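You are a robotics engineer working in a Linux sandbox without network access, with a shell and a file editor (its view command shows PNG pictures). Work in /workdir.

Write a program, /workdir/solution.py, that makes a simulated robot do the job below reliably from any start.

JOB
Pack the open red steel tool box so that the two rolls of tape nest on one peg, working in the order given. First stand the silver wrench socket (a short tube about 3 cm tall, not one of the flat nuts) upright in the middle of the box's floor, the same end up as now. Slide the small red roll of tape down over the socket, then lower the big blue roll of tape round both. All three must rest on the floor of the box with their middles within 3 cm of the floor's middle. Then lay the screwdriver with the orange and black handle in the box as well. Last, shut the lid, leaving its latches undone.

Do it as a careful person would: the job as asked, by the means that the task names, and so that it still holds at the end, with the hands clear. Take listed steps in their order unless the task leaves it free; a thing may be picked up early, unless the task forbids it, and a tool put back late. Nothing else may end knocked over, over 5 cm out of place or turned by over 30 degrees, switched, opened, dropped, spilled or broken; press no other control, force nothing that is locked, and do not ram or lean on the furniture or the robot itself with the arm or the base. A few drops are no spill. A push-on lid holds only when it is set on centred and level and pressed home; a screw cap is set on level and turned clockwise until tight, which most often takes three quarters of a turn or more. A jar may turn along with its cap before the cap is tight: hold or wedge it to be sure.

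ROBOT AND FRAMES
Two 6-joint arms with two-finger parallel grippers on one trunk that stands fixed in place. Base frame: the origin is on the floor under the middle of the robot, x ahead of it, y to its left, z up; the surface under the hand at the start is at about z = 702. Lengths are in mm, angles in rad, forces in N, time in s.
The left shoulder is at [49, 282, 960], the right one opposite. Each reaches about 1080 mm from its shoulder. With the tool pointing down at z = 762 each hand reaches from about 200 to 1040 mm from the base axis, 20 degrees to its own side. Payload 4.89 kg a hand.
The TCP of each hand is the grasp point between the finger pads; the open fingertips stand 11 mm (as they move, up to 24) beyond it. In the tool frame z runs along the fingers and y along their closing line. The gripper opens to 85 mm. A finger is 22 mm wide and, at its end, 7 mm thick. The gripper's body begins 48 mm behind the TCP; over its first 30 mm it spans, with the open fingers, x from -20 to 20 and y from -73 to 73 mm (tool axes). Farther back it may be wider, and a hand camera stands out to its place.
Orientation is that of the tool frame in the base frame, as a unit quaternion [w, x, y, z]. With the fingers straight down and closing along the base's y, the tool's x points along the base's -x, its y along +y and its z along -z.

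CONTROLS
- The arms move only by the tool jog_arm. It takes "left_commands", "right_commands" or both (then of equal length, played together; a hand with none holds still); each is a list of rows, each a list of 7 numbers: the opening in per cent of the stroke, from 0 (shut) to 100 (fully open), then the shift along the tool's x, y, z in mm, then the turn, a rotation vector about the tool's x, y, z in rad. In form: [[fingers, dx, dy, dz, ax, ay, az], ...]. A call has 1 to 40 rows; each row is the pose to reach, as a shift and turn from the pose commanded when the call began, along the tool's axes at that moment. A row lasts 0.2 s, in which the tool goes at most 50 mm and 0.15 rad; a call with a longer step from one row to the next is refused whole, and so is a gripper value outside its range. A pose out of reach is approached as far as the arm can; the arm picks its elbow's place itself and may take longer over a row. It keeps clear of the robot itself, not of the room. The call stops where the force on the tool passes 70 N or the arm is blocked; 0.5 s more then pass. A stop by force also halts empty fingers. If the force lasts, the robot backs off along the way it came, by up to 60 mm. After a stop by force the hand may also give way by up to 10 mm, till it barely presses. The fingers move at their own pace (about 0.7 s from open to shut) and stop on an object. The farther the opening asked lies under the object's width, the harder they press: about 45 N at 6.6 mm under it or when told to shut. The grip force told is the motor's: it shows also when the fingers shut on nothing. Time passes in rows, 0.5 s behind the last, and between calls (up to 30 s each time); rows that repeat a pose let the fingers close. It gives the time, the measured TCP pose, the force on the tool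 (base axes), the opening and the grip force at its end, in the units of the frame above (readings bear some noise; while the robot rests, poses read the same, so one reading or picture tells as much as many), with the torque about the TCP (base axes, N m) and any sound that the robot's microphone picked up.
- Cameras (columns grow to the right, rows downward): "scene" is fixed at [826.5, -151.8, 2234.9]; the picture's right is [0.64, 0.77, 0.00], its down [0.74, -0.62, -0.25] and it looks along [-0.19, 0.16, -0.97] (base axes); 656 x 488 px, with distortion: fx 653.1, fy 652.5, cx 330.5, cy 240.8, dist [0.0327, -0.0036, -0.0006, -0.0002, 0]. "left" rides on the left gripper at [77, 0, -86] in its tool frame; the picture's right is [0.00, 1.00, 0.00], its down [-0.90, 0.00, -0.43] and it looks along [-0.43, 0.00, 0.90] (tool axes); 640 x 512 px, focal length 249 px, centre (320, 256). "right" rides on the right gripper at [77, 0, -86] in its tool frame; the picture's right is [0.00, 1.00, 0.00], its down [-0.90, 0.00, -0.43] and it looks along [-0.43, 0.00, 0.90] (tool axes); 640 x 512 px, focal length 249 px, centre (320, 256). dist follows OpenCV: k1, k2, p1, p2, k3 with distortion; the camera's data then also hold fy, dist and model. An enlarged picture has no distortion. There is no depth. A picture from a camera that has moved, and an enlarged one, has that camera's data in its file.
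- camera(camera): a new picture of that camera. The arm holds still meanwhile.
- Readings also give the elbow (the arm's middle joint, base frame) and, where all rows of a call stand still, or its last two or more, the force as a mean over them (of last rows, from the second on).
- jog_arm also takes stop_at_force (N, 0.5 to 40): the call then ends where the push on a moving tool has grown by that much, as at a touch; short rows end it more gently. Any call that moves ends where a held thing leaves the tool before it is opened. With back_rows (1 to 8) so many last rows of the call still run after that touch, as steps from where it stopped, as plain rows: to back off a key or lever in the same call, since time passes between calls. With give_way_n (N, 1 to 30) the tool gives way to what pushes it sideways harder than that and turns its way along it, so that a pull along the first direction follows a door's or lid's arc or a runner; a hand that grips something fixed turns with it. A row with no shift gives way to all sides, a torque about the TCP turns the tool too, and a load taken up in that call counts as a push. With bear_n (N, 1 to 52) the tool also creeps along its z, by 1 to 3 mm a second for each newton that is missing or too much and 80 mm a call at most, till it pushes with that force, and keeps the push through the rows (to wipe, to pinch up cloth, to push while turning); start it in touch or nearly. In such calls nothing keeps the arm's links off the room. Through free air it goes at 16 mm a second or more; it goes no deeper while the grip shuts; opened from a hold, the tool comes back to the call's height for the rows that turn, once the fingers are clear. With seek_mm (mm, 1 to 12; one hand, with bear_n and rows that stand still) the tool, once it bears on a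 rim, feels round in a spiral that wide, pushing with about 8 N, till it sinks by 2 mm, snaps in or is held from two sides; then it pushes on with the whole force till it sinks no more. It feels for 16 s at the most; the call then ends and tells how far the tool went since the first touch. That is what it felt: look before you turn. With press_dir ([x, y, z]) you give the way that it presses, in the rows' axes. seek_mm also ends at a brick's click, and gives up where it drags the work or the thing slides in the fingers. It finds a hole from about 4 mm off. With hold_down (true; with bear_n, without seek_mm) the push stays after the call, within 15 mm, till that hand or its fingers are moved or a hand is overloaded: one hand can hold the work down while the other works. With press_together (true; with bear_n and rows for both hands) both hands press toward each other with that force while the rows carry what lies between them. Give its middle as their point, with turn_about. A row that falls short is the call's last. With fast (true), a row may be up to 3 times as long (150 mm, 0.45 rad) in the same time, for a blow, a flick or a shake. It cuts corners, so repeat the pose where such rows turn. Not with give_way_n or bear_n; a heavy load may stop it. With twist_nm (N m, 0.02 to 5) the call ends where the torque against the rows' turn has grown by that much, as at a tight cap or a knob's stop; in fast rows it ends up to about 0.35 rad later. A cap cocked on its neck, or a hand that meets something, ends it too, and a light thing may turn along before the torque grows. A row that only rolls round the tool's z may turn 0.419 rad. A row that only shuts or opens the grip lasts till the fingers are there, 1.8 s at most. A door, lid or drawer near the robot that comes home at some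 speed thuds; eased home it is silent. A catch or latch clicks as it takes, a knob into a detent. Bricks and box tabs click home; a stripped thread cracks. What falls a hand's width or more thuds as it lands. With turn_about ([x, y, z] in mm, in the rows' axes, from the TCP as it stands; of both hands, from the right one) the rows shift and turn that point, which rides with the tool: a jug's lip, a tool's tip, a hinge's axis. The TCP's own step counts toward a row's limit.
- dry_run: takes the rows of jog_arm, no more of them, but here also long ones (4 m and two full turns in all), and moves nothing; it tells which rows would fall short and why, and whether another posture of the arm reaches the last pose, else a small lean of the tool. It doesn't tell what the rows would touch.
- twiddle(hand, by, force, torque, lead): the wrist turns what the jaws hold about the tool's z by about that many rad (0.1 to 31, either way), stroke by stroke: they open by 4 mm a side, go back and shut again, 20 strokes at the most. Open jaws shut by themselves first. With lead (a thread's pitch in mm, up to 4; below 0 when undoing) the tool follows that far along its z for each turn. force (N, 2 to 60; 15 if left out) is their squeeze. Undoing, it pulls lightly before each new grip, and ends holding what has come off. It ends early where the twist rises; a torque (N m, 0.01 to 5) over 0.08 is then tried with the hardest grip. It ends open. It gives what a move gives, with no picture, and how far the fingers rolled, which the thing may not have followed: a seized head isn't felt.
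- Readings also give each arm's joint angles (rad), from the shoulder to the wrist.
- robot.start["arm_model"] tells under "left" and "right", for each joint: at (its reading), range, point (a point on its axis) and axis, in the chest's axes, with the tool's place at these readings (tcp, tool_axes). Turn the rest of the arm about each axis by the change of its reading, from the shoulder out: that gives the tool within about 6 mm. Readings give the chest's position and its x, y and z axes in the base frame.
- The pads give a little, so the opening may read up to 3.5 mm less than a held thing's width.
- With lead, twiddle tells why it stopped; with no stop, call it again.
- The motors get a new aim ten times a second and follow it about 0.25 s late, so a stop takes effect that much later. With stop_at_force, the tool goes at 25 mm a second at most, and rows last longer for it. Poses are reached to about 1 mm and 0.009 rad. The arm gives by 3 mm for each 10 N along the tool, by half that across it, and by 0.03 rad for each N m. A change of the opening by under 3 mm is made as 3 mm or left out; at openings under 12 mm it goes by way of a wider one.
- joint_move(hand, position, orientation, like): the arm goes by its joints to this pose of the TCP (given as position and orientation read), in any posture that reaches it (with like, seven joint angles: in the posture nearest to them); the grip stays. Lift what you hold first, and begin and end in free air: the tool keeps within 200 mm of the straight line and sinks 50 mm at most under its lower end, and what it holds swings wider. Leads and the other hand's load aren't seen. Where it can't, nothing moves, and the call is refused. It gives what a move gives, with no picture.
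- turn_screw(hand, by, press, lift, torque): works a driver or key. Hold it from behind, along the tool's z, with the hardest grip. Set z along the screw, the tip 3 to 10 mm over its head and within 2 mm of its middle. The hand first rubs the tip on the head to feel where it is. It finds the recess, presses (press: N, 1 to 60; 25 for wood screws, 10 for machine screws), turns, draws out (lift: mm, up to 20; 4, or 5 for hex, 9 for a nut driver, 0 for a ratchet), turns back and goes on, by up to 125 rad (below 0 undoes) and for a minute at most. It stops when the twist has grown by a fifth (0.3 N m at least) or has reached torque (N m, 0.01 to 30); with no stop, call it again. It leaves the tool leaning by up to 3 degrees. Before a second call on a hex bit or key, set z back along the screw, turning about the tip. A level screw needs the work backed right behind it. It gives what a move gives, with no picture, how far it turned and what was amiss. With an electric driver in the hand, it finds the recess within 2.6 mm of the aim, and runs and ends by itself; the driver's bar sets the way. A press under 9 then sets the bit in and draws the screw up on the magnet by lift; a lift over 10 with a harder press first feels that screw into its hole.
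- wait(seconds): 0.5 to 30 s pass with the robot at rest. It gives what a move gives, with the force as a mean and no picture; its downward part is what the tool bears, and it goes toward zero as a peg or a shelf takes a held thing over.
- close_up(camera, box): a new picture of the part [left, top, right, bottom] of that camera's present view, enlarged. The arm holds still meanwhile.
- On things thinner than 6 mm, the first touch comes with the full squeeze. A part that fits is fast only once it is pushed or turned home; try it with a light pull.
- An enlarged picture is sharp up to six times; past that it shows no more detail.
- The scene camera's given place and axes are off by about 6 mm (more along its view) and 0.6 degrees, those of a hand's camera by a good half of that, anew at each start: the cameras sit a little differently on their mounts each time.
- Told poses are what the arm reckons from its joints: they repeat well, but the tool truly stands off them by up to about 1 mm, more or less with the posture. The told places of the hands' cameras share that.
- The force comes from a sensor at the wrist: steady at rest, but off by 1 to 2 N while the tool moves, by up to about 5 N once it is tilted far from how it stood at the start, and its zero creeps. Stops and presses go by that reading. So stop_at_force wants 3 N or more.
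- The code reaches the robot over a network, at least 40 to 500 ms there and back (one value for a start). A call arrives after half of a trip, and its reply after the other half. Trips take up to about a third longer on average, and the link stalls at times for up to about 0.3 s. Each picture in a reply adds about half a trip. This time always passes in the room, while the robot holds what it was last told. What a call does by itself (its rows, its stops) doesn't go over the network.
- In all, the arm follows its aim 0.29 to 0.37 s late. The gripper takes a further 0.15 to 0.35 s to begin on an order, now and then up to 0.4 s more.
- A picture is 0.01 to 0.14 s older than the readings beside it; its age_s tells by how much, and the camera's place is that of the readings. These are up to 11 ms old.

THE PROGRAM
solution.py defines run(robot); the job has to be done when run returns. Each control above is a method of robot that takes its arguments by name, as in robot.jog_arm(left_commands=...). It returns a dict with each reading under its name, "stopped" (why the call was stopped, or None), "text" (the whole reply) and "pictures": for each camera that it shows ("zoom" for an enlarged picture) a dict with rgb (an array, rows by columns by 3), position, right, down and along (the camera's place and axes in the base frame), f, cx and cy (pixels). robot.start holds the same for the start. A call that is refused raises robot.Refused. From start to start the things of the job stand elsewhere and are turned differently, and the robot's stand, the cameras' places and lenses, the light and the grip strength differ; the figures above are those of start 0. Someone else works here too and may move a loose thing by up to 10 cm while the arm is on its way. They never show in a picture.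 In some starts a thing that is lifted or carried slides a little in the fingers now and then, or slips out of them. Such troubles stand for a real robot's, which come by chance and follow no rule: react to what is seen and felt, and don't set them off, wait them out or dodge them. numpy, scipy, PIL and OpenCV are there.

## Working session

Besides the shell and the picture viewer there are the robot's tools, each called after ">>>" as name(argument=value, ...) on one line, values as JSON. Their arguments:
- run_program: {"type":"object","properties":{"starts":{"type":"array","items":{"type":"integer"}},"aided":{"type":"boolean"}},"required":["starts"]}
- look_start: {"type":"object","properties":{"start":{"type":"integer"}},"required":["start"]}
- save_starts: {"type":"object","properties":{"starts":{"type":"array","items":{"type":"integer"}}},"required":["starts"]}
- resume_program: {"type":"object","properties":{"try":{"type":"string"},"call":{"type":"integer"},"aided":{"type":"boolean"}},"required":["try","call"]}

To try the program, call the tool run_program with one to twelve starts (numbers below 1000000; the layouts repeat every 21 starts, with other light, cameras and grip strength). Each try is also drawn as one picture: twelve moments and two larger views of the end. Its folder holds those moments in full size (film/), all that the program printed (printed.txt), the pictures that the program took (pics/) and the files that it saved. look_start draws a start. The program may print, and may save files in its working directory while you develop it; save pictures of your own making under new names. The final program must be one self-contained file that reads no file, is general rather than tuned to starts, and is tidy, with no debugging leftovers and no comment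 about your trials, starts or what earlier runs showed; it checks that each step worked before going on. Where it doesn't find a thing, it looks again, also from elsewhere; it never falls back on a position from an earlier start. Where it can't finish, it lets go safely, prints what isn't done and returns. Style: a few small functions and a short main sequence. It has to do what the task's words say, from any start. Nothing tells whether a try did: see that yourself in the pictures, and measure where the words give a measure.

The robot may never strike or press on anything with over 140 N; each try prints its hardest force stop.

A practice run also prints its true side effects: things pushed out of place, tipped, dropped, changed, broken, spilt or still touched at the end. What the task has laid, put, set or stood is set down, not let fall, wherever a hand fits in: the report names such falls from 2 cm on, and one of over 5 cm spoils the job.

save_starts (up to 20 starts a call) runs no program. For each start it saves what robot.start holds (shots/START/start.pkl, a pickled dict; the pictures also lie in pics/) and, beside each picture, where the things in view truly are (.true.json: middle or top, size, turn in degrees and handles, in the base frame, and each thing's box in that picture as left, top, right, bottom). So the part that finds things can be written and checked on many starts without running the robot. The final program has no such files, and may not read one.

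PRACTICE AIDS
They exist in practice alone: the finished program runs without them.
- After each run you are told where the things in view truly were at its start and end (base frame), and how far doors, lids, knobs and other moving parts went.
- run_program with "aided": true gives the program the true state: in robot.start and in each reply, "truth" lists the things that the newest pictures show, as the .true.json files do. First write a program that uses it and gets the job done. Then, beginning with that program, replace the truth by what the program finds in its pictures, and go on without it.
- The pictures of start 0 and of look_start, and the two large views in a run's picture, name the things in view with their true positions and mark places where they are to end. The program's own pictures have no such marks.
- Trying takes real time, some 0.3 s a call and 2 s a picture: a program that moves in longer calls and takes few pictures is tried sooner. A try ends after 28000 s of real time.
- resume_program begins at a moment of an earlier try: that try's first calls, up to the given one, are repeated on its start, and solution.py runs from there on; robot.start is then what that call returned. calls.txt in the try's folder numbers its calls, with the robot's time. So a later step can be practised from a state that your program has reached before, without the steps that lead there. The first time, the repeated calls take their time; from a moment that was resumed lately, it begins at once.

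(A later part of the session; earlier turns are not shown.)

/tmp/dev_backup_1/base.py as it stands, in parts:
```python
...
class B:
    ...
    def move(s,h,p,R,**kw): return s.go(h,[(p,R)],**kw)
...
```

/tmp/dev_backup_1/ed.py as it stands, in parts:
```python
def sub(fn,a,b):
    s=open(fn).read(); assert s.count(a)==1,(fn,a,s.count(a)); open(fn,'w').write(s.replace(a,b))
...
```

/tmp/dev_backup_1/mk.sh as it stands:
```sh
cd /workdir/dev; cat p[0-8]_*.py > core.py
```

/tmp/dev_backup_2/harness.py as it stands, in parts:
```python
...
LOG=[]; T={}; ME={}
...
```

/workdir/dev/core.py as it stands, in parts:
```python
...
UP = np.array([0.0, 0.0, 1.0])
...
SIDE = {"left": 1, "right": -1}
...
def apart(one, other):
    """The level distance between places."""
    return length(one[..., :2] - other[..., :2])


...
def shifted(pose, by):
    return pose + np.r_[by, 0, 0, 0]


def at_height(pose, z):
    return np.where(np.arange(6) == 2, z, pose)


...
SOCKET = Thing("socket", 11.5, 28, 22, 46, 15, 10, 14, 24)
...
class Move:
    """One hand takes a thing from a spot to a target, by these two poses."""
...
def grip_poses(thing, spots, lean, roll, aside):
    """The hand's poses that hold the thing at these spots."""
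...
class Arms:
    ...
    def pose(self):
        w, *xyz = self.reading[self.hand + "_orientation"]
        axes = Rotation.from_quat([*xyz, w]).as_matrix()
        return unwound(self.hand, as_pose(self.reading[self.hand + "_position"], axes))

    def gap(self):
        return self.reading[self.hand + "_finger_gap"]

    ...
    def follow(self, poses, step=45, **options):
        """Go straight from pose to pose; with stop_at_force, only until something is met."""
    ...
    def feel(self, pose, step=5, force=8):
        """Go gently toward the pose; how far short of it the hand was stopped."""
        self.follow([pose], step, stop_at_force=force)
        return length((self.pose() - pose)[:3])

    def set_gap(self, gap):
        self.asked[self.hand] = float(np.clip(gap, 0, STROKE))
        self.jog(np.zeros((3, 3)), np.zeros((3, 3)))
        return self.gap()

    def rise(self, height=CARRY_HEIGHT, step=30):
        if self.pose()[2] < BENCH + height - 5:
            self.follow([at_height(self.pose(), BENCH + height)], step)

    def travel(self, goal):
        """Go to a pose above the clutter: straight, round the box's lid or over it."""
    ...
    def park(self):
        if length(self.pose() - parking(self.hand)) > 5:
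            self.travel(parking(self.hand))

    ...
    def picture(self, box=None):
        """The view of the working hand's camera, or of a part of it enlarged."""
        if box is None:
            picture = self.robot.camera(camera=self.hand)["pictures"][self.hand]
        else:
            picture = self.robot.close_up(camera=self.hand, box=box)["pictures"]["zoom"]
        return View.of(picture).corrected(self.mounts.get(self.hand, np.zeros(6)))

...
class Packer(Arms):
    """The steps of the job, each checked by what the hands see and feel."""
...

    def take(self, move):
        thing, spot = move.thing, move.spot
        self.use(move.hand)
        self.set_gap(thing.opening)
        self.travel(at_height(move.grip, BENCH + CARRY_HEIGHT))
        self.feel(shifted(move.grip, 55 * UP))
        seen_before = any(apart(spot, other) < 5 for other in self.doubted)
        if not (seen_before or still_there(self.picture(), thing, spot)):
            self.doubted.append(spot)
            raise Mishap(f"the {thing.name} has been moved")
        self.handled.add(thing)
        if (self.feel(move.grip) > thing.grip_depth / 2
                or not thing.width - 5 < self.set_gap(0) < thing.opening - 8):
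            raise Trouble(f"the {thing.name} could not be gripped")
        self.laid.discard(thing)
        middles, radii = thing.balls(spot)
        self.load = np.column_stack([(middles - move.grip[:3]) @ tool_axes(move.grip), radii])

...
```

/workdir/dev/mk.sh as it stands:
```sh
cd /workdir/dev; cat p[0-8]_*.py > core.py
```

>>> run_program(starts=[74,75], aided=true)

```text
start 74: the program ran to its end; ended at 1027 s after 545 calls; force stops 0; side effects: none; picture: runs/046_start74/film.png
truly, at the start (base frame, mm): socket middle [458.0, -186.0, 716.0], turned 39.0 degrees; red tool box top [739.0, 189.0, 705.0], turned -91.0 degrees; insulating tape middle [312.0, -145.0, 711.0], turned 52.0 degrees; masking tape middle [305.0, -281.0, 714.0], turned 170.0 degrees; cross screwdriver middle [252.0, 16.0, 717.0], turned 90.0 degrees; tool box lid middle [905.0, 186.0, 896.0], turned to 100.0 degrees (shut 0.0, open 100.0); crimper anvil middle [574.0, 276.0, 819.0], slid to -0.0 (shut 0.0, open 11.0); rubber mallet middle [444.0, 247.0, 732.0], turned -127.0 degrees; left tool box latch middle [599.0, 332.0, 754.0], turned to 55.3 degrees (shut 0.0, open 60.0); crimper jaws middle [538.0, 272.0, 728.0], turned to -0.0 degrees (shut 0.0, open 6.0); right tool box latch middle [592.0, 53.0, 752.0], turned to 60.0 degrees (shut 0.0, open 60.0); spark plugs carton middle [615.0, -125.0, 729.0], turned -99.0 degrees; corner bead crimper middle [554.0, 416.0, 746.0], turned -84.0 degrees
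truly, at the end (base frame, mm): socket middle [460.0, -184.0, 716.0], turned -60.0 degrees; red tool box top [739.0, 189.0, 705.0], turned -91.0 degrees; insulating tape middle [312.0, -145.0, 711.0], turned 52.0 degrees; masking tape middle [305.0, -281.0, 714.0], turned 170.0 degrees; cross screwdriver middle [252.0, 16.0, 717.0], turned 90.0 degrees; tool box lid middle [905.0, 186.0, 896.0], turned to 100.0 degrees (shut 0.0, open 100.0); spark plugs carton middle [615.0, -125.0, 729.0], turned -99.0 degrees; right tool box latch middle [592.0, 53.0, 752.0], turned to 60.0 degrees (shut 0.0, open 60.0); rubber stamp middle [870.0, -190.0, 741.0], turned -80.0 degrees
truly, parts that move: tool box lid turns from 0 (shut) to 100 (open) degrees: 100 at the start, 100 to 100 on the way, 100 at the end; crimper anvil slides from 0 (shut) to 11 (open) mm: -0 at the start, -0 to -0 on the way, -0 at the end; left tool box latch turns from 0 (shut) to 60 (open) degrees: 55.3 at the start, 55.3 to 55.3 on the way, 55.3 at the end; crimper jaws turns from 0 (shut) to 6 (open) degrees: -0 at the start, -0 to -0 on the way, -0 at the end; right tool box latch turns from 0 (shut) to 60 (open) degrees: 60 at the start, 60 to 60 on the way, 60 at the end

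start 75: the program ran to its end; ended at 952 s after 545 calls; force stops 0; side effects: none; picture: runs/046_start75/film.png
truly, at the start (base frame, mm): socket middle [277.0, -207.0, 716.0], turned 101.0 degrees; red tool box top [739.0, 189.0, 705.0], turned -91.0 degrees; insulating tape middle [297.0, -115.0, 711.0], turned 87.0 degrees; masking tape middle [409.0, -296.0, 714.0], turned 67.0 degrees; cross screwdriver middle [418.0, 2.0, 717.0], turned -17.0 degrees; tool box lid middle [905.0, 186.0, 896.0], turned to 100.0 degrees (shut 0.0, open 100.0); crimper anvil middle [574.0, 276.0, 819.0], slid to -0.0 (shut 0.0, open 11.0); rubber mallet middle [444.0, 247.0, 732.0], turned -127.0 degrees; left tool box latch middle [599.0, 332.0, 754.0], turned to 55.3 degrees (shut 0.0, open 60.0); crimper jaws middle [538.0, 272.0, 728.0], turned to -0.0 degrees (shut 0.0, open 6.0); right tool box latch middle [592.0, 53.0, 752.0], turned to 60.0 degrees (shut 0.0, open 60.0); corner bead crimper middle [554.0, 416.0, 746.0], turned -84.0 degrees; spark plugs carton middle [615.0, -125.0, 729.0], turned -99.0 degrees; red tool box middle [739.0, 189.0, 740.0], turned -91.0 degrees
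truly, at the end (base frame, mm): socket middle [276.0, -211.0, 716.0], turned -103.0 degrees; red tool box top [739.0, 189.0, 705.0], turned -91.0 degrees; insulating tape middle [297.0, -115.0, 711.0], turned 87.0 degrees; masking tape middle [409.0, -296.0, 714.0], turned 67.0 degrees; cross screwdriver middle [418.0, 2.0, 717.0], turned -17.0 degrees; tool box lid middle [905.0, 186.0, 896.0], turned to 100.0 degrees (shut 0.0, open 100.0); spark plugs carton middle [615.0, -125.0, 729.0], turned -99.0 degrees; right tool box latch middle [592.0, 53.0, 752.0], turned to 60.0 degrees (shut 0.0, open 60.0)
truly, parts that move: tool box lid turns from 0 (shut) to 100 (open) degrees: 100 at the start, 100 to 100 on the way, 100 at the end; crimper anvil slides from 0 (shut) to 11 (open) mm: -0 at the start, -0 to -0 on the way, -0 at the end; left tool box latch turns from 0 (shut) to 60 (open) degrees: 55.3 at the start, 55.3 to 55.3 on the way, 55.3 at the end; crimper jaws turns from 0 (shut) to 6 (open) degrees: -0 at the start, -0 to -0 on the way, -0 at the end; right tool box latch turns from 0 (shut) to 60 (open) degrees: 60 at the start, 60 to 60 on the way, 60 at the end
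```

```bash
cd /workdir; for s in 74 75; do grep -E "CYCLE|END|Error" runs/046_start$s/out.txt | sort -n -k2 | cut -c6-100 | sed 's/turned/t/;s/slid/s/;s/gap//' | paste - - -; done
```

```text
 0 t 0.0  20.9 [20.9, 20.9] s -0.0	 0 t 0.0  20.9 [20.9, 20.9] s -0.3	 0 t 0.0  20.9 [20.9, 20.9] s 0.1
 0 t 0.0  20.9 [20.9, 20.9] s 0.2	 0 t 0.0  20.9 [20.9, 20.9] s 0.6	 8 t 8.0  20.9 [20.9, 20.9] s -0.2
 8 t 8.0  20.9 [20.9, 20.9] s -0.2	 8 t 8.0  20.9 [20.9, 20.9] s -0.7	 8 t 8.0  20.9 [20.9, 20.9] s 0.1
 8 t 8.0  20.9 [20.9, 20.9] s 0.5	 8 t 9.0  20.9 [20.9, 20.9] s 0.1	 8 t 9.0  20.9 [20.9, 20.9] s 0.3
 12 t 11.0  20.9 [20.9, 20.9] s -0.3	 12 t 11.0  20.9 [20.9, 20.9] s 0.1	 12 t 11.0  20.9 [20.9, 20.9] s 0.3
 12 t 11.0  20.9 [20.9, 20.9] s 0.5	 12 t 13.0  20.9 [20.9, 20.9] s -0.1	 12 t 13.0  20.9 [20.9, 20.9] s -0.1
 12 t 13.0  20.9 [20.9, 20.9] s -0.3	 12 t 13.0  20.9 [20.9, 20.9] s 0.2	 12 t 13.0  20.9 [20.9, 20.9] s 0.7
 12 t 13.0  20.9 [20.9, 20.9] s 0.9	 16 t 14.0  20.9 [20.9, 20.9] s -0.3	 16 t 14.0  20.9 [20.9, 20.9] s -0.6
 16 t 15.0  20.9 [20.9, 20.9] s 0.3	 16 t 16.0  20.9 [20.9, 20.9] s -0.7	 16 t 18.0  20.9 [20.9, 20.9] s -0.0
 20 t 0.0  23.8 [23.8, 23.8] s -0.6	 20 t 0.0  23.8 [23.8, 23.8] s 0.2	 20 t 0.0  23.8 [23.8, 23.8] s 0.6
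 20 t 1.0  23.8 [23.8, 23.8] s -0.0	 20 t 1.0  23.8 [23.8, 23.8] s -0.4	 24 t 0.0  23.8 [23.8, 23.8] s -0.6
 24 t 0.0  23.8 [23.8, 23.8] s -0.6	 24 t 0.0  23.8 [23.8, 23.8] s -0.7	 24 t 0.0  23.8 [23.8, 23.8] s 0.3
 24 t 0.0  23.8 [23.8, 23.8] s 0.8	 30 t 0.0  24.1 [24.1, 24.1] s -0.0	 30 t 0.0  24.1 [24.1, 24.1] s -0.4
 30 t 0.0  24.1 [24.1, 24.1] s -0.7	 30 t 0.0  24.1 [24.1, 24.1] s -1.0	 30 t 0.0  24.1 [24.1, 24.1] s 0.1
 30 t 0.0  24.1 [24.1, 24.1] s 0.3	 30 t 0.0  24.1 [24.1, 24.1] s 0.3	 30 t 0.0  24.1 [24.1, 24.1] s 1.2
 0 t -1.0  20.9 [20.9, 20.9] s -0.0	 0 t 0.0  20.9 [20.9, 20.9] s -0.1	 0 t 0.0  20.9 [20.9, 20.9] s -0.1
 0 t 0.0  20.9 [20.9, 20.9] s -0.4	 0 t 0.0  20.9 [20.9, 20.9] s -0.5	 0 t 0.0  20.9 [20.9, 20.9] s -0.7
 0 t 0.0  20.9 [20.9, 20.9] s -1.0	 0 t 0.0  20.9 [20.9, 20.9] s 0.6	 0 t 0.0  20.9 [20.9, 20.9] s 0.7
 0 t 1.0  20.9 [20.9, 20.9] s 0.4	 8 t 7.0  20.9 [20.9, 20.9] s -0.0	 8 t 7.0  20.9 [20.9, 20.9] s 0.3
 8 t 8.0  20.9 [20.9, 20.9] s -0.1	 8 t 8.0  20.9 [20.9, 20.9] s -0.1	 8 t 8.0  20.9 [20.9, 20.9] s -0.5
 8 t 8.0  20.9 [20.9, 20.9] s -0.6	 8 t 8.0  20.9 [20.9, 20.9] s -0.7	 8 t 9.0  20.9 [20.9, 20.9] s -0.1
 8 t 9.0  20.9 [20.9, 20.9] s -0.8	 8 t 9.0  20.9 [20.9, 20.9] s 1.0	 12 t 10.0  21.2 [20.9, 20.9] s 0.9
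 12 t 11.0  20.9 [20.9, 20.9] s -0.3	 12 t 12.0  20.9 [20.9, 20.9] s -0.2	 12 t 13.0  20.9 [20.9, 20.9] s -0.4
 12 t 14.0  20.9 [20.9, 20.9] s 0.6	 16 t 0.0  23.2 [23.2, 23.2] s -0.6	 16 t 0.0  23.2 [23.2, 23.2] s -0.8
 16 t 1.0  22.9 [22.9, 22.9] s 0.3	 16 t 1.0  23.2 [23.2, 23.2] s -1.2	 20 t 0.0  23.6 [23.6, 23.6] s -0.3
 20 t 0.0  23.6 [23.6, 23.6] s -0.6	 20 t 1.0  23.2 [23.2, 23.2] s 0.1	 20 t 1.0  23.2 [23.2, 23.2] s 0.1
 24 t 0.0  23.6 [23.6, 23.6] s -0.2	 24 t 0.0  23.6 [23.6, 23.6] s -0.6	 24 t 0.0  23.6 [23.6, 23.6] s -0.8
 24 t 0.0  23.6 [23.6, 23.6] s -1.0	 24 t 0.0  23.6 [23.6, 23.6] s 0.4	 24 t 0.0  23.6 [23.6, 23.6] s 0.5
 24 t 0.0  23.6 [23.6, 23.6] s 0.7	 24 t 1.0  23.6 [23.6, 23.6] s 0.3	 30 t 0.0  23.9 [23.9, 23.9] s -0.3
 30 t 0.0  23.9 [23.9, 23.9] s -0.5	 30 t 0.0  23.9 [23.9, 23.9] s -0.5	 30 t 0.0  23.9 [23.9, 23.9] s 0.5
```

```bash
cd /workdir; cat > dev/exp4.py <<'E'
"""grip the socket at marginal angles to its flats, carry it and see whether it stays"""
import harness,core,random
from core import *
from harness import T,f,ME
def main(robot):
    p=core.Packer(robot)
    for p.hand in SIDE: p.park()
    p.hand='right'; robot.camera(camera='scene'); home=np.array(T['socket']['centre'],float)
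    p.set_gap(46); p.travel(np.r_[home[:2],882,0,0,0]); off=15
    for k in range(90):
        p.picture(); t=T['socket']; c=np.array(t['centre'],float)
        if t['tilt']>5 and t['tilt']<175 or apart(c,home)>60: print('END',t); break
        yaw=np.radians((t['yaw']+off*random.choice([-1,1])+30)%60-30)
        g=grip_poses(SOCKET,np.r_[c[:2]+np.random.randn(2)*.7,702,yaw],0,0,0)
        p.follow([shifted(g,30*UP),g],10); g0=p.set_gap(0)
        off+=1 if g0<22 else -.5
        p.load=np.zeros((1,4))
        try:
            gs=[]
            if g0>22:
                p.rise(); gs.append(p.gap())
                p.follow([at_height(g,882)+[100,60,0,.6,0,0],at_height(g,882)]); gs.append(p.gap())
                p.follow([shifted(g,20*UP)],30); p.picture(); dz=T['socket']['centre'][2]-c[2]-(p.pose()-g)[2]
                p.feel(shifted(g,(-dz-2)*UP),step=3,force=5)
                print('CYCLE',off,'gap',g0,gs,'slid',round(dz,1))
        except Trouble as e: print('CYCLE',off,'gap',g0,gs,'LOST')
        p.load=None; p.set_gap(46); p.follow([at_height(p.pose(),790)],30)
    harness.LOG[:]=[]
E
```

```text
(no output)
```

>>> run_program(starts=[74,75,78], aided=true)

```text
start 74: the program ran to its end; ended at 1524 s after 745 calls; force stops 0; side effects: none; picture: runs/047_start74/film.png
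truly, at the start (base frame, mm): socket middle [458.0, -186.0, 716.0], turned 39.0 degrees; red tool box top [739.0, 189.0, 705.0], turned -91.0 degrees; insulating tape middle [312.0, -145.0, 711.0], turned 52.0 degrees; masking tape middle [305.0, -281.0, 714.0], turned 170.0 degrees; cross screwdriver middle [252.0, 16.0, 717.0], turned 90.0 degrees; tool box lid middle [905.0, 186.0, 896.0], turned to 100.0 degrees (shut 0.0, open 100.0); crimper anvil middle [574.0, 276.0, 819.0], slid to -0.0 (shut 0.0, open 11.0); rubber mallet middle [444.0, 247.0, 732.0], turned -127.0 degrees; left tool box latch middle [599.0, 332.0, 754.0], turned to 55.3 degrees (shut 0.0, open 60.0); crimper jaws middle [538.0, 272.0, 728.0], turned to -0.0 degrees (shut 0.0, open 6.0); right tool box latch middle [592.0, 53.0, 752.0], turned to 60.0 degrees (shut 0.0, open 60.0); spark plugs carton middle [615.0, -125.0, 729.0], turned -99.0 degrees; corner bead crimper middle [554.0, 416.0, 746.0], turned -84.0 degrees
truly, at the end (base frame, mm): socket middle [452.0, -195.0, 716.0], turned -14.0 degrees; red tool box top [739.0, 189.0, 705.0], turned -91.0 degrees; insulating tape middle [312.0, -145.0, 711.0], turned 52.0 degrees; masking tape middle [305.0, -281.0, 714.0], turned 170.0 degrees; cross screwdriver middle [252.0, 16.0, 717.0], turned 90.0 degrees; tool box lid middle [905.0, 186.0, 896.0], turned to 100.0 degrees (shut 0.0, open 100.0); spark plugs carton middle [615.0, -125.0, 729.0], turned -99.0 degrees; right tool box latch middle [592.0, 53.0, 752.0], turned to 60.0 degrees (shut 0.0, open 60.0); rubber stamp middle [870.0, -190.0, 741.0], turned -80.0 degrees
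truly, parts that move: tool box lid turns from 0 (shut) to 100 (open) degrees: 100 at the start, 100 to 100 on the way, 100 at the end; crimper anvil slides from 0 (shut) to 11 (open) mm: -0 at the start, -0 to -0 on the way, -0 at the end; left tool box latch turns from 0 (shut) to 60 (open) degrees: 55.3 at the start, 55.3 to 55.3 on the way, 55.3 at the end; crimper jaws turns from 0 (shut) to 6 (open) degrees: -0 at the start, -0 to -0 on the way, -0 at the end; right tool box latch turns from 0 (shut) to 60 (open) degrees: 60 at the start, 60 to 60 on the way, 60 at the end

start 75: the program ran to its end; ended at 1441 s after 755 calls; force stops 0; side effects: none; picture: runs/047_start75/film.png
truly, at the start (base frame, mm): socket middle [277.0, -207.0, 716.0], turned 101.0 degrees; red tool box top [739.0, 189.0, 705.0], turned -91.0 degrees; insulating tape middle [297.0, -115.0, 711.0], turned 87.0 degrees; masking tape middle [409.0, -296.0, 714.0], turned 67.0 degrees; cross screwdriver middle [418.0, 2.0, 717.0], turned -17.0 degrees; tool box lid middle [905.0, 186.0, 896.0], turned to 100.0 degrees (shut 0.0, open 100.0); crimper anvil middle [574.0, 276.0, 819.0], slid to -0.0 (shut 0.0, open 11.0); rubber mallet middle [444.0, 247.0, 732.0], turned -127.0 degrees; left tool box latch middle [599.0, 332.0, 754.0], turned to 55.3 degrees (shut 0.0, open 60.0); crimper jaws middle [538.0, 272.0, 728.0], turned to -0.0 degrees (shut 0.0, open 6.0); right tool box latch middle [592.0, 53.0, 752.0], turned to 60.0 degrees (shut 0.0, open 60.0); corner bead crimper middle [554.0, 416.0, 746.0], turned -84.0 degrees; spark plugs carton middle [615.0, -125.0, 729.0], turned -99.0 degrees; red tool box middle [739.0, 189.0, 740.0], turned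 -91.0 degrees
truly, at the end (base frame, mm): socket middle [278.0, -220.0, 716.0], turned 175.0 degrees; red tool box top [739.0, 189.0, 705.0], turned -91.0 degrees; insulating tape middle [297.0, -115.0, 711.0], turned 87.0 degrees; masking tape middle [409.0, -296.0, 714.0], turned 67.0 degrees; cross screwdriver middle [418.0, 2.0, 717.0], turned -17.0 degrees; tool box lid middle [905.0, 186.0, 896.0], turned to 100.0 degrees (shut 0.0, open 100.0); spark plugs carton middle [615.0, -125.0, 729.0], turned -99.0 degrees; right tool box latch middle [592.0, 53.0, 752.0], turned to 60.0 degrees (shut 0.0, open 60.0)
truly, parts that move: tool box lid turns from 0 (shut) to 100 (open) degrees: 100 at the start, 100 to 100 on the way, 100 at the end; crimper anvil slides from 0 (shut) to 11 (open) mm: -0 at the start, -0 to -0 on the way, -0 at the end; left tool box latch turns from 0 (shut) to 60 (open) degrees: 55.3 at the start, 55.3 to 55.3 on the way, 55.3 at the end; crimper jaws turns from 0 (shut) to 6 (open) degrees: -0 at the start, -0 to -0 on the way, -0 at the end; right tool box latch turns from 0 (shut) to 60 (open) degrees: 60 at the start, 60 to 60 on the way, 60 at the end

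start 78: the program ran to its end; ended at 1449 s after 745 calls; force stops 0; side effects: none; picture: runs/047_start78/film.png
truly, at the start (base frame, mm): socket middle [348.0, 10.0, 716.0], turned -42.0 degrees; red tool box top [739.0, 240.0, 705.0], turned -91.0 degrees; insulating tape middle [513.0, -32.0, 711.0], turned -88.0 degrees; masking tape middle [391.0, -257.0, 714.0], turned 56.0 degrees; cross screwdriver middle [390.0, 80.0, 717.0], turned 0.0 degrees; tool box lid middle [905.0, 236.0, 896.0], turned to 100.0 degrees (shut 0.0, open 100.0); crimper anvil middle [574.0, 326.0, 819.0], slid to -0.0 (shut 0.0, open 11.0); left tool box latch middle [599.0, 383.0, 754.0], turned to 55.3 degrees (shut 0.0, open 60.0); spark plugs carton middle [615.0, -75.0, 729.0], turned -99.0 degrees; rubber mallet middle [444.0, 297.0, 732.0], turned -127.0 degrees; crimper jaws middle [538.0, 322.0, 728.0], turned to -0.0 degrees (shut 0.0, open 6.0); right tool box latch middle [592.0, 103.0, 752.0], turned to 60.0 degrees (shut 0.0, open 60.0)
truly, at the end (base frame, mm): socket middle [355.0, 46.0, 716.0], turned -111.0 degrees; red tool box top [739.0, 240.0, 705.0], turned -91.0 degrees; insulating tape middle [513.0, -32.0, 711.0], turned -88.0 degrees; masking tape middle [391.0, -257.0, 714.0], turned 56.0 degrees; cross screwdriver middle [391.0, 80.0, 717.0], turned -34.0 degrees; tool box lid middle [905.0, 236.0, 896.0], turned to 100.0 degrees (shut 0.0, open 100.0); right tool box latch middle [592.0, 103.0, 752.0], turned to 60.0 degrees (shut 0.0, open 60.0); spark plugs carton middle [615.0, -75.0, 729.0], turned -99.0 degrees; crimper jaws middle [538.0, 322.0, 728.0], turned to -0.0 degrees (shut 0.0, open 6.0); rubber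 mallet middle [444.0, 297.0, 732.0], turned -127.0 degrees; crimper anvil middle [574.0, 326.0, 819.0], slid to -0.0 (shut 0.0, open 11.0); left tool box latch middle [599.0, 383.0, 754.0], turned to 55.3 degrees (shut 0.0, open 60.0); red tool box middle [739.0, 240.0, 740.0], turned -91.0 degrees; corner bead crimper middle [554.0, 466.0, 746.0], turned -84.0 degrees
truly, parts that move: tool box lid turns from 0 (shut) to 100 (open) degrees: 100 at the start, 100 to 100 on the way, 100 at the end; crimper anvil slides from 0 (shut) to 11 (open) mm: -0 at the start, -0 to -0 on the way, -0 at the end; left tool box latch turns from 0 (shut) to 60 (open) degrees: 55.3 at the start, 55.3 to 55.3 on the way, 55.3 at the end; crimper jaws turns from 0 (shut) to 6 (open) degrees: -0 at the start, -0 to -0 on the way, -0 at the end; right tool box latch turns from 0 (shut) to 60 (open) degrees: 60 at the start, 60 to 60 on the way, 60 at the end
```

```bash
cd /workdir; for s in 74 75 78; do echo == $s; grep -E "CYCLE|END|Error" runs/047_start$s/out.txt | sed -E 's/CYCLE [0-9.]+ gap //; s/slid (-?[01]\.[0-9])$//' | sort | uniq -c | paste - - - -; done
```

```text
== 74
      1 23.0 [20.5, 20.5] 	      2 23.0 [20.9, 20.9] 	     55 23.0 [23.0, 23.0] 	
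== 75
      1 22.9 [20.9, 20.9] 	     58 22.9 [22.9, 22.9] 	      1 23.2 [23.2, 23.2] 	
== 78
      6 23.2 [20.9, 20.9] 	      1 23.2 [23.2, 20.9] 	     51 23.2 [23.2, 23.2] 	
```

```bash
cd /workdir; cat > solution.py <<'E'
def run(robot):
    print(robot.start['text'][:400])
    robot.wait(seconds=3)
E
```

```text
(no output)
```

>>> resume_program(try="042_start72", call=172, aided=true)

```text
start 72: the program ran to its end; ended at 335 s after 1 calls; force stops 0; side effects: socket is still touched; picture: runs/048_start72/film.png
truly, at the start (base frame, mm): socket middle [383.0, -89.0, 716.0], turned -48.0 degrees; red tool box top [789.0, 189.0, 705.0], turned -91.0 degrees; insulating tape middle [525.0, -191.0, 711.0], turned -79.0 degrees; masking tape middle [385.0, -374.0, 714.0], turned -25.0 degrees; cross screwdriver middle [408.0, -30.0, 717.0], turned -2.0 degrees; tool box lid middle [955.0, 185.0, 896.0], turned to 100.0 degrees (shut 0.0, open 100.0); crimper anvil middle [624.0, 276.0, 819.0], slid to -0.0 (shut 0.0, open 11.0); spark plugs carton middle [665.0, -125.0, 729.0], turned -99.0 degrees; right tool box latch middle [642.0, 53.0, 752.0], turned to 60.0 degrees (shut 0.0, open 60.0)
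truly, at the end (base frame, mm): socket middle [759.0, 163.0, 867.0], turned -136.0 degrees; red tool box top [789.0, 189.0, 705.0], turned -91.0 degrees; insulating tape middle [525.0, -191.0, 711.0], turned -79.0 degrees; masking tape middle [385.0, -374.0, 714.0], turned -25.0 degrees; cross screwdriver middle [408.0, -30.0, 717.0], turned -2.0 degrees; tool box lid middle [955.0, 185.0, 896.0], turned to 100.0 degrees (shut 0.0, open 100.0); red tool box middle [789.0, 189.0, 740.0], turned -91.0 degrees; right tool box latch middle [642.0, 53.0, 752.0], turned to 60.0 degrees (shut 0.0, open 60.0); left tool box latch middle [649.0, 332.0, 754.0], turned to 55.4 degrees (shut 0.0, open 60.0); rubber mallet middle [494.0, 247.0, 732.0], turned -127.0 degrees; corner bead crimper middle [604.0, 416.0, 746.0], turned -84.0 degrees; spark plugs carton middle [665.0, -125.0, 729.0], turned -99.0 degrees; wrapped lamp shade middle [1135.0, 203.0, 782.0], turned -90.0 degrees; blue brake pad box lid middle [683.0, 537.0, 756.0], turned to -0.0 degrees (shut 0.0, open 150.0); fuel bottle cap middle [700.0, -700.0, 886.0], turned -90.0 degrees; white hub carton right flap middle [1066.0, 423.0, 827.0], turned to 175.0 degrees (shut -90.0, open 176.0)
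truly, parts that move: tool box lid turns from 0 (shut) to 100 (open) degrees: 100 at the start, 100 to 100 on the way, 100 at the end; crimper anvil slides from 0 (shut) to 11 (open) mm: -0 at the start, -0 to -0 on the way, -0 at the end; right tool box latch turns from 0 (shut) to 60 (open) degrees: 60 at the start, 60 to 60 on the way, 60 at the end; blue brake pad box lid turns from 0 (shut) to 150 (open) degrees: -0 at the start, -0 to -0 on the way, -0 at the end; white hub carton right flap turns from -90 (shut) to 176 (open) degrees: 175 at the start, 175 to 175 on the way, 175 at the end; green brake pad box lid turns from 0 (shut) to 150 (open) degrees: -0 at the start, -0 to -0 on the way, -0 at the end; left tool box latch turns from 0 (shut) to 60 (open) degrees: 55.4 at the start, 55.4 to 55.4 on the way, 55.4 at the end
time: 331.7
left_position: [759.2, 162.9, 882.0]
left_orientation: [0.001, 0.501, 0.866, -0.002]
left_force: [-0.1, -0.2, -0.4]
left_ft_torque: [0.03, 0.0, -0.01]
left_finger_gap: 23.1
left_grip_force: 25.7
left_joint angles: [0.169, 0.703, 0.0, 1.288, 1.99, 1.566, -0.88]
left_elbow: [330.0, 366.8, 1283.9]
right_position: [441.3, -680.1, 1200.0]
right_orientation: [-0.004, -0.001, 1.0, 0.002]
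righ
```

```bash
cd /workdir/dev; cat > /tmp/e.py <<'E'
from ed import *
sub('p7_job.py','''    def take(self, move):''','''    def shut_on(self, move):
        """Shut the fingers; a socket held askew of its flats may snap out, so it is turned a bit."""
        if 22 < self.set_gap(0) < 23.5 and move.thing is SOCKET:
            self.follow([move.grip + [0, 0, 0, 0.18, 0, 0]])
            self.set_gap(32)
            self.follow([move.grip])
            self.set_gap(0)
        return self.gap()

    def take(self, move):''')
sub('p7_job.py','thing.width - 5 < self.set_gap(0) <','thing.width - 5 < self.shut_on(move) <')
sub('exp4.py','''        p.load=np.zeros((1,4))
''','''        if g0>22: print('REGRIP',g0,p.shut_on(Move(SOCKET,'right',c,c,g,g)))
        p.load=np.zeros((1,4))
''')
sub('exp4.py','range(90)','range(50)')
E
PYTHONPATH=. python /tmp/e.py; sh mk.sh; awk 'length>100' core.py; cd ..; cat > solution.py <<'E'
import sys; sys.path.insert(0,'/workdir/dev'); import harness, exp4
def run(robot): harness.run(robot, exp4.main)
E
```

```text
        """Shut the fingers; a socket held askew of its flats may snap out, so it is turned a bit."""
```

>>> run_program(starts=[75,78], aided=true)

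```text
start 75: the program ran to its end; ended at 1096 s after 591 calls; force stops 0; side effects: none; picture: runs/049_start75/film.png
truly, at the start (base frame, mm): socket middle [277.0, -207.0, 716.0], turned 101.0 degrees; red tool box top [739.0, 189.0, 705.0], turned -91.0 degrees; insulating tape middle [297.0, -115.0, 711.0], turned 87.0 degrees; masking tape middle [409.0, -296.0, 714.0], turned 67.0 degrees; cross screwdriver middle [418.0, 2.0, 717.0], turned -17.0 degrees; tool box lid middle [905.0, 186.0, 896.0], turned to 100.0 degrees (shut 0.0, open 100.0); crimper anvil middle [574.0, 276.0, 819.0], slid to -0.0 (shut 0.0, open 11.0); rubber mallet middle [444.0, 247.0, 732.0], turned -127.0 degrees; left tool box latch middle [599.0, 332.0, 754.0], turned to 55.3 degrees (shut 0.0, open 60.0); crimper jaws middle [538.0, 272.0, 728.0], turned to -0.0 degrees (shut 0.0, open 6.0); right tool box latch middle [592.0, 53.0, 752.0], turned to 60.0 degrees (shut 0.0, open 60.0); corner bead crimper middle [554.0, 416.0, 746.0], turned -84.0 degrees; spark plugs carton middle [615.0, -125.0, 729.0], turned -99.0 degrees; red tool box middle [739.0, 189.0, 740.0], turned -91.0 degrees
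truly, at the end (base frame, mm): socket middle [286.0, -219.0, 716.0], turned -79.0 degrees; red tool box top [739.0, 189.0, 705.0], turned -91.0 degrees; insulating tape middle [297.0, -115.0, 711.0], turned 87.0 degrees; masking tape middle [409.0, -296.0, 714.0], turned 67.0 degrees; cross screwdriver middle [418.0, 2.0, 717.0], turned -17.0 degrees; tool box lid middle [905.0, 186.0, 896.0], turned to 100.0 degrees (shut 0.0, open 100.0); spark plugs carton middle [615.0, -125.0, 729.0], turned -99.0 degrees; right tool box latch middle [592.0, 53.0, 752.0], turned to 60.0 degrees (shut 0.0, open 60.0)
truly, parts that move: tool box lid turns from 0 (shut) to 100 (open) degrees: 100 at the start, 100 to 100 on the way, 100 at the end; crimper anvil slides from 0 (shut) to 11 (open) mm: -0 at the start, -0 to -0 on the way, -0 at the end; left tool box latch turns from 0 (shut) to 60 (open) degrees: 55.3 at the start, 55.3 to 55.3 on the way, 55.3 at the end; crimper jaws turns from 0 (shut) to 6 (open) degrees: -0 at the start, -0 to -0 on the way, -0 at the end; right tool box latch turns from 0 (shut) to 60 (open) degrees: 60 at the start, 60 to 60 on the way, 60 at the end

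start 78: the program ran to its end; ended at 1085 s after 575 calls; force stops 0; side effects: none; picture: runs/049_start78/film.png
truly, at the start (base frame, mm): socket middle [348.0, 10.0, 716.0], turned -42.0 degrees; red tool box top [739.0, 240.0, 705.0], turned -91.0 degrees; insulating tape middle [513.0, -32.0, 711.0], turned -88.0 degrees; masking tape middle [391.0, -257.0, 714.0], turned 56.0 degrees; cross screwdriver middle [390.0, 80.0, 717.0], turned 0.0 degrees; tool box lid middle [905.0, 236.0, 896.0], turned to 100.0 degrees (shut 0.0, open 100.0); crimper anvil middle [574.0, 326.0, 819.0], slid to -0.0 (shut 0.0, open 11.0); left tool box latch middle [599.0, 383.0, 754.0], turned to 55.3 degrees (shut 0.0, open 60.0); spark plugs carton middle [615.0, -75.0, 729.0], turned -99.0 degrees; rubber mallet middle [444.0, 297.0, 732.0], turned -127.0 degrees; crimper jaws middle [538.0, 322.0, 728.0], turned to -0.0 degrees (shut 0.0, open 6.0); right tool box latch middle [592.0, 103.0, 752.0], turned to 60.0 degrees (shut 0.0, open 60.0)
truly, at the end (base frame, mm): socket middle [340.0, 18.0, 716.0], turned 115.0 degrees; red tool box top [739.0, 240.0, 705.0], turned -91.0 degrees; insulating tape middle [513.0, -32.0, 711.0], turned -88.0 degrees; masking tape middle [391.0, -257.0, 714.0], turned 56.0 degrees; cross screwdriver middle [390.0, 80.0, 717.0], turned 0.0 degrees; tool box lid middle [905.0, 236.0, 896.0], turned to 100.0 degrees (shut 0.0, open 100.0); right tool box latch middle [592.0, 103.0, 752.0], turned to 60.0 degrees (shut 0.0, open 60.0); spark plugs carton middle [615.0, -75.0, 729.0], turned -99.0 degrees; crimper jaws middle [538.0, 322.0, 728.0], turned to -0.0 degrees (shut 0.0, open 6.0); rubber mallet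 middle [444.0, 297.0, 732.0], turned -127.0 degrees; crimper anvil middle [574.0, 326.0, 819.0], slid to -0.0 (shut 0.0, open 11.0); left tool box latch middle [599.0, 383.0, 754.0], turned to 55.3 degrees (shut 0.0, open 60.0)
truly, parts that move: tool box lid turns from 0 (shut) to 100 (open) degrees: 100 at the start, 100 to 100 on the way, 100 at the end; crimper anvil slides from 0 (shut) to 11 (open) mm: -0 at the start, -0 to -0 on the way, -0 at the end; left tool box latch turns from 0 (shut) to 60 (open) degrees: 55.3 at the start, 55.3 to 55.3 on the way, 55.3 at the end; crimper jaws turns from 0 (shut) to 6 (open) degrees: -0 at the start, -0 to -0 on the way, -0 at the end; right tool box latch turns from 0 (shut) to 60 (open) degrees: 60 at the start, 60 to 60 on the way, 60 at the end
```

```bash
cd /workdir; for s in 75 78; do echo == $s; grep -E "CYCLE|END|Error|REGRIP" runs/049_start$s/out.txt | sed -E 's/CYCLE [0-9.]+ gap //; s/slid (-?[01]\.[0-9])$//' | sort | uniq -c | paste - - - -; done
```

```text
== 75
      1 22.9 [20.3, 20.3] 	     19 22.9 [20.9, 20.9] 	      1 22.9 [21.2, 21.2] 	      1 22.9 [23.2, 23.2] 
     10 22.9 [23.6, 23.6] 	      1 23.2 [20.9, 20.9] 	      1 23.2 [23.6, 23.6] 	      1 REGRIP 22.9 20.3
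     19 REGRIP 22.9 20.9	      1 REGRIP 22.9 21.2	      1 REGRIP 22.9 23.2	     10 REGRIP 22.9 23.6
      1 REGRIP 23.2 20.9	      1 REGRIP 23.2 23.6		
== 78
     23 23.2 [20.9, 20.9] 	      4 23.2 [23.6, 23.6] 	      5 23.2 [23.9, 23.9] 	     23 REGRIP 23.2 20.9
      4 REGRIP 23.2 23.6	      5 REGRIP 23.2 23.9		
```

```bash
cd /workdir; sed -i 's/"""Shut the fingers; a socket held askew of its flats may snap out, so it is turned a bit."""/"""Shut the fingers; a socket caught askew of its flats may snap out, so it is turned."""/' dev/p7_job.py; (cd dev; sh mk.sh); grep -E "blue" runs/042_start77/out.txt | cut -c1-175 | head -32
```

```text
   386 #198 find 1v blue tape (0.95 [628.5 -304.0 702.0 0.00]) TRUE [612.0, -310.0, 714.0] tilt 0 yaw -177.0
   403 #207 find 4v blue tape (1.43 [611.5 -310.5 702.0 0.00]) TRUE [612.0, -310.0, 714.0] tilt 0 yaw -177.0
   403 #207 best_move Move(blue tape right grip [599.3 -355.9 735.9 6.02 0.00 0.00] rel [713.8 149.5 738.9 6.81 0.00 0.00])
   416 #211 find 1v blue tape (1.37 [612.0 -310.5 702.0 0.00]) TRUE [612.0, -310.0, 714.0] tilt 0 yaw -177.0
   464 #240 find 4v blue tape (0.60 [627.4 -247.6 693.0 0.00]) TRUE [622.0, -241.0, 741.0] tilt 31 yaw -169.0
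   487 #250 find 4v blue tape (0.97 [623.4 -244.6 719.0 0.00]) TRUE [622.0, -241.0, 741.0] tilt 31 yaw -169.0
   487 #250 best_move Move(blue tape right grip [623.4 -291.6 752.9 6.28 0.00 0.00] rel [713.8 149.5 738.9 6.81 0.00 0.00])
   499 #254 find 1v blue tape (0.32 [617.9 -243.1 719.0 0.00]) TRUE [622.0, -241.0, 741.0] tilt 31 yaw -169.0
   !! take: Mishap('the blue tape has been moved') pose [623.0 -291.0 808.0 -0.01 -0.00 0.00] gap 39.6 t=499.3
trying again: the blue tape has been moved
   546 #280 find 4v blue tape (1.14 [624.0 -245.5 725.0 0.00]) TRUE [622.0, -241.0, 741.0] tilt 31 yaw -169.0
   560 #289 find 4v blue tape (0.94 [623.5 -244.5 719.0 0.00]) TRUE [622.0, -241.0, 741.0] tilt 31 yaw -169.0
   560 #289 best_move Move(blue tape right grip [623.5 -291.5 752.9 6.28 0.00 0.00] rel [713.8 149.4 738.9 6.81 0.00 0.00])
   !! take: Trouble('the blue tape could not be gripped') pose [623.6 -291.7 752.8 -0.00 -0.00 0.00] gap 0.0 t=578.3
trying again: the blue tape could not be gripped
   626 #322 find 4v blue tape (1.42 [626.1 -250.7 703.0 0.00]) TRUE [626.0, -250.0, 714.0] tilt 0 yaw -177.0
   640 #331 find 4v blue tape (1.43 [626.1 -250.7 703.0 0.00]) TRUE [626.0, -250.0, 714.0] tilt 0 yaw -177.0
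   640 #331 best_move Move(blue tape left grip [659.3 -217.5 736.9 5.50 0.00 0.00] rel [702.5 235.8 738.9 6.02 0.00 0.00])
   659 #336 find 1v blue tape (1.47 [627.1 -250.2 703.0 0.00]) TRUE [626.0, -250.0, 714.0] tilt 0 yaw -177.0
   675 #343 find 1v blue tape (1.09 [690.6 192.2 754.1 0.00]) TRUE [690.0, 192.0, 766.0] tilt 1 yaw -147.0
   705 #365 find 4v blue tape (1.53 [691.7 188.1 706.0 0.00]) TRUE [691.0, 188.0, 717.0] tilt 0 yaw -148.0
   796 #403 find 4v blue tape (1.53 [692.0 187.6 706.0 0.00]) TRUE [691.0, 188.0, 717.0] tilt 0 yaw -148.0
```

```bash
cd /workdir; rm -f dev/detail; sh dev/mk.sh; cp dev/core.py solution.py; awk 'length>100' solution.py; python -m pyflakes solution.py 2>/dev/null; python -c "import solution"; rm -rf /tmp/dev_backup_3; mkdir /tmp/dev_backup_3; cp dev/*.py dev/*.sh /tmp/dev_backup_3
```

```text
(no output)
```

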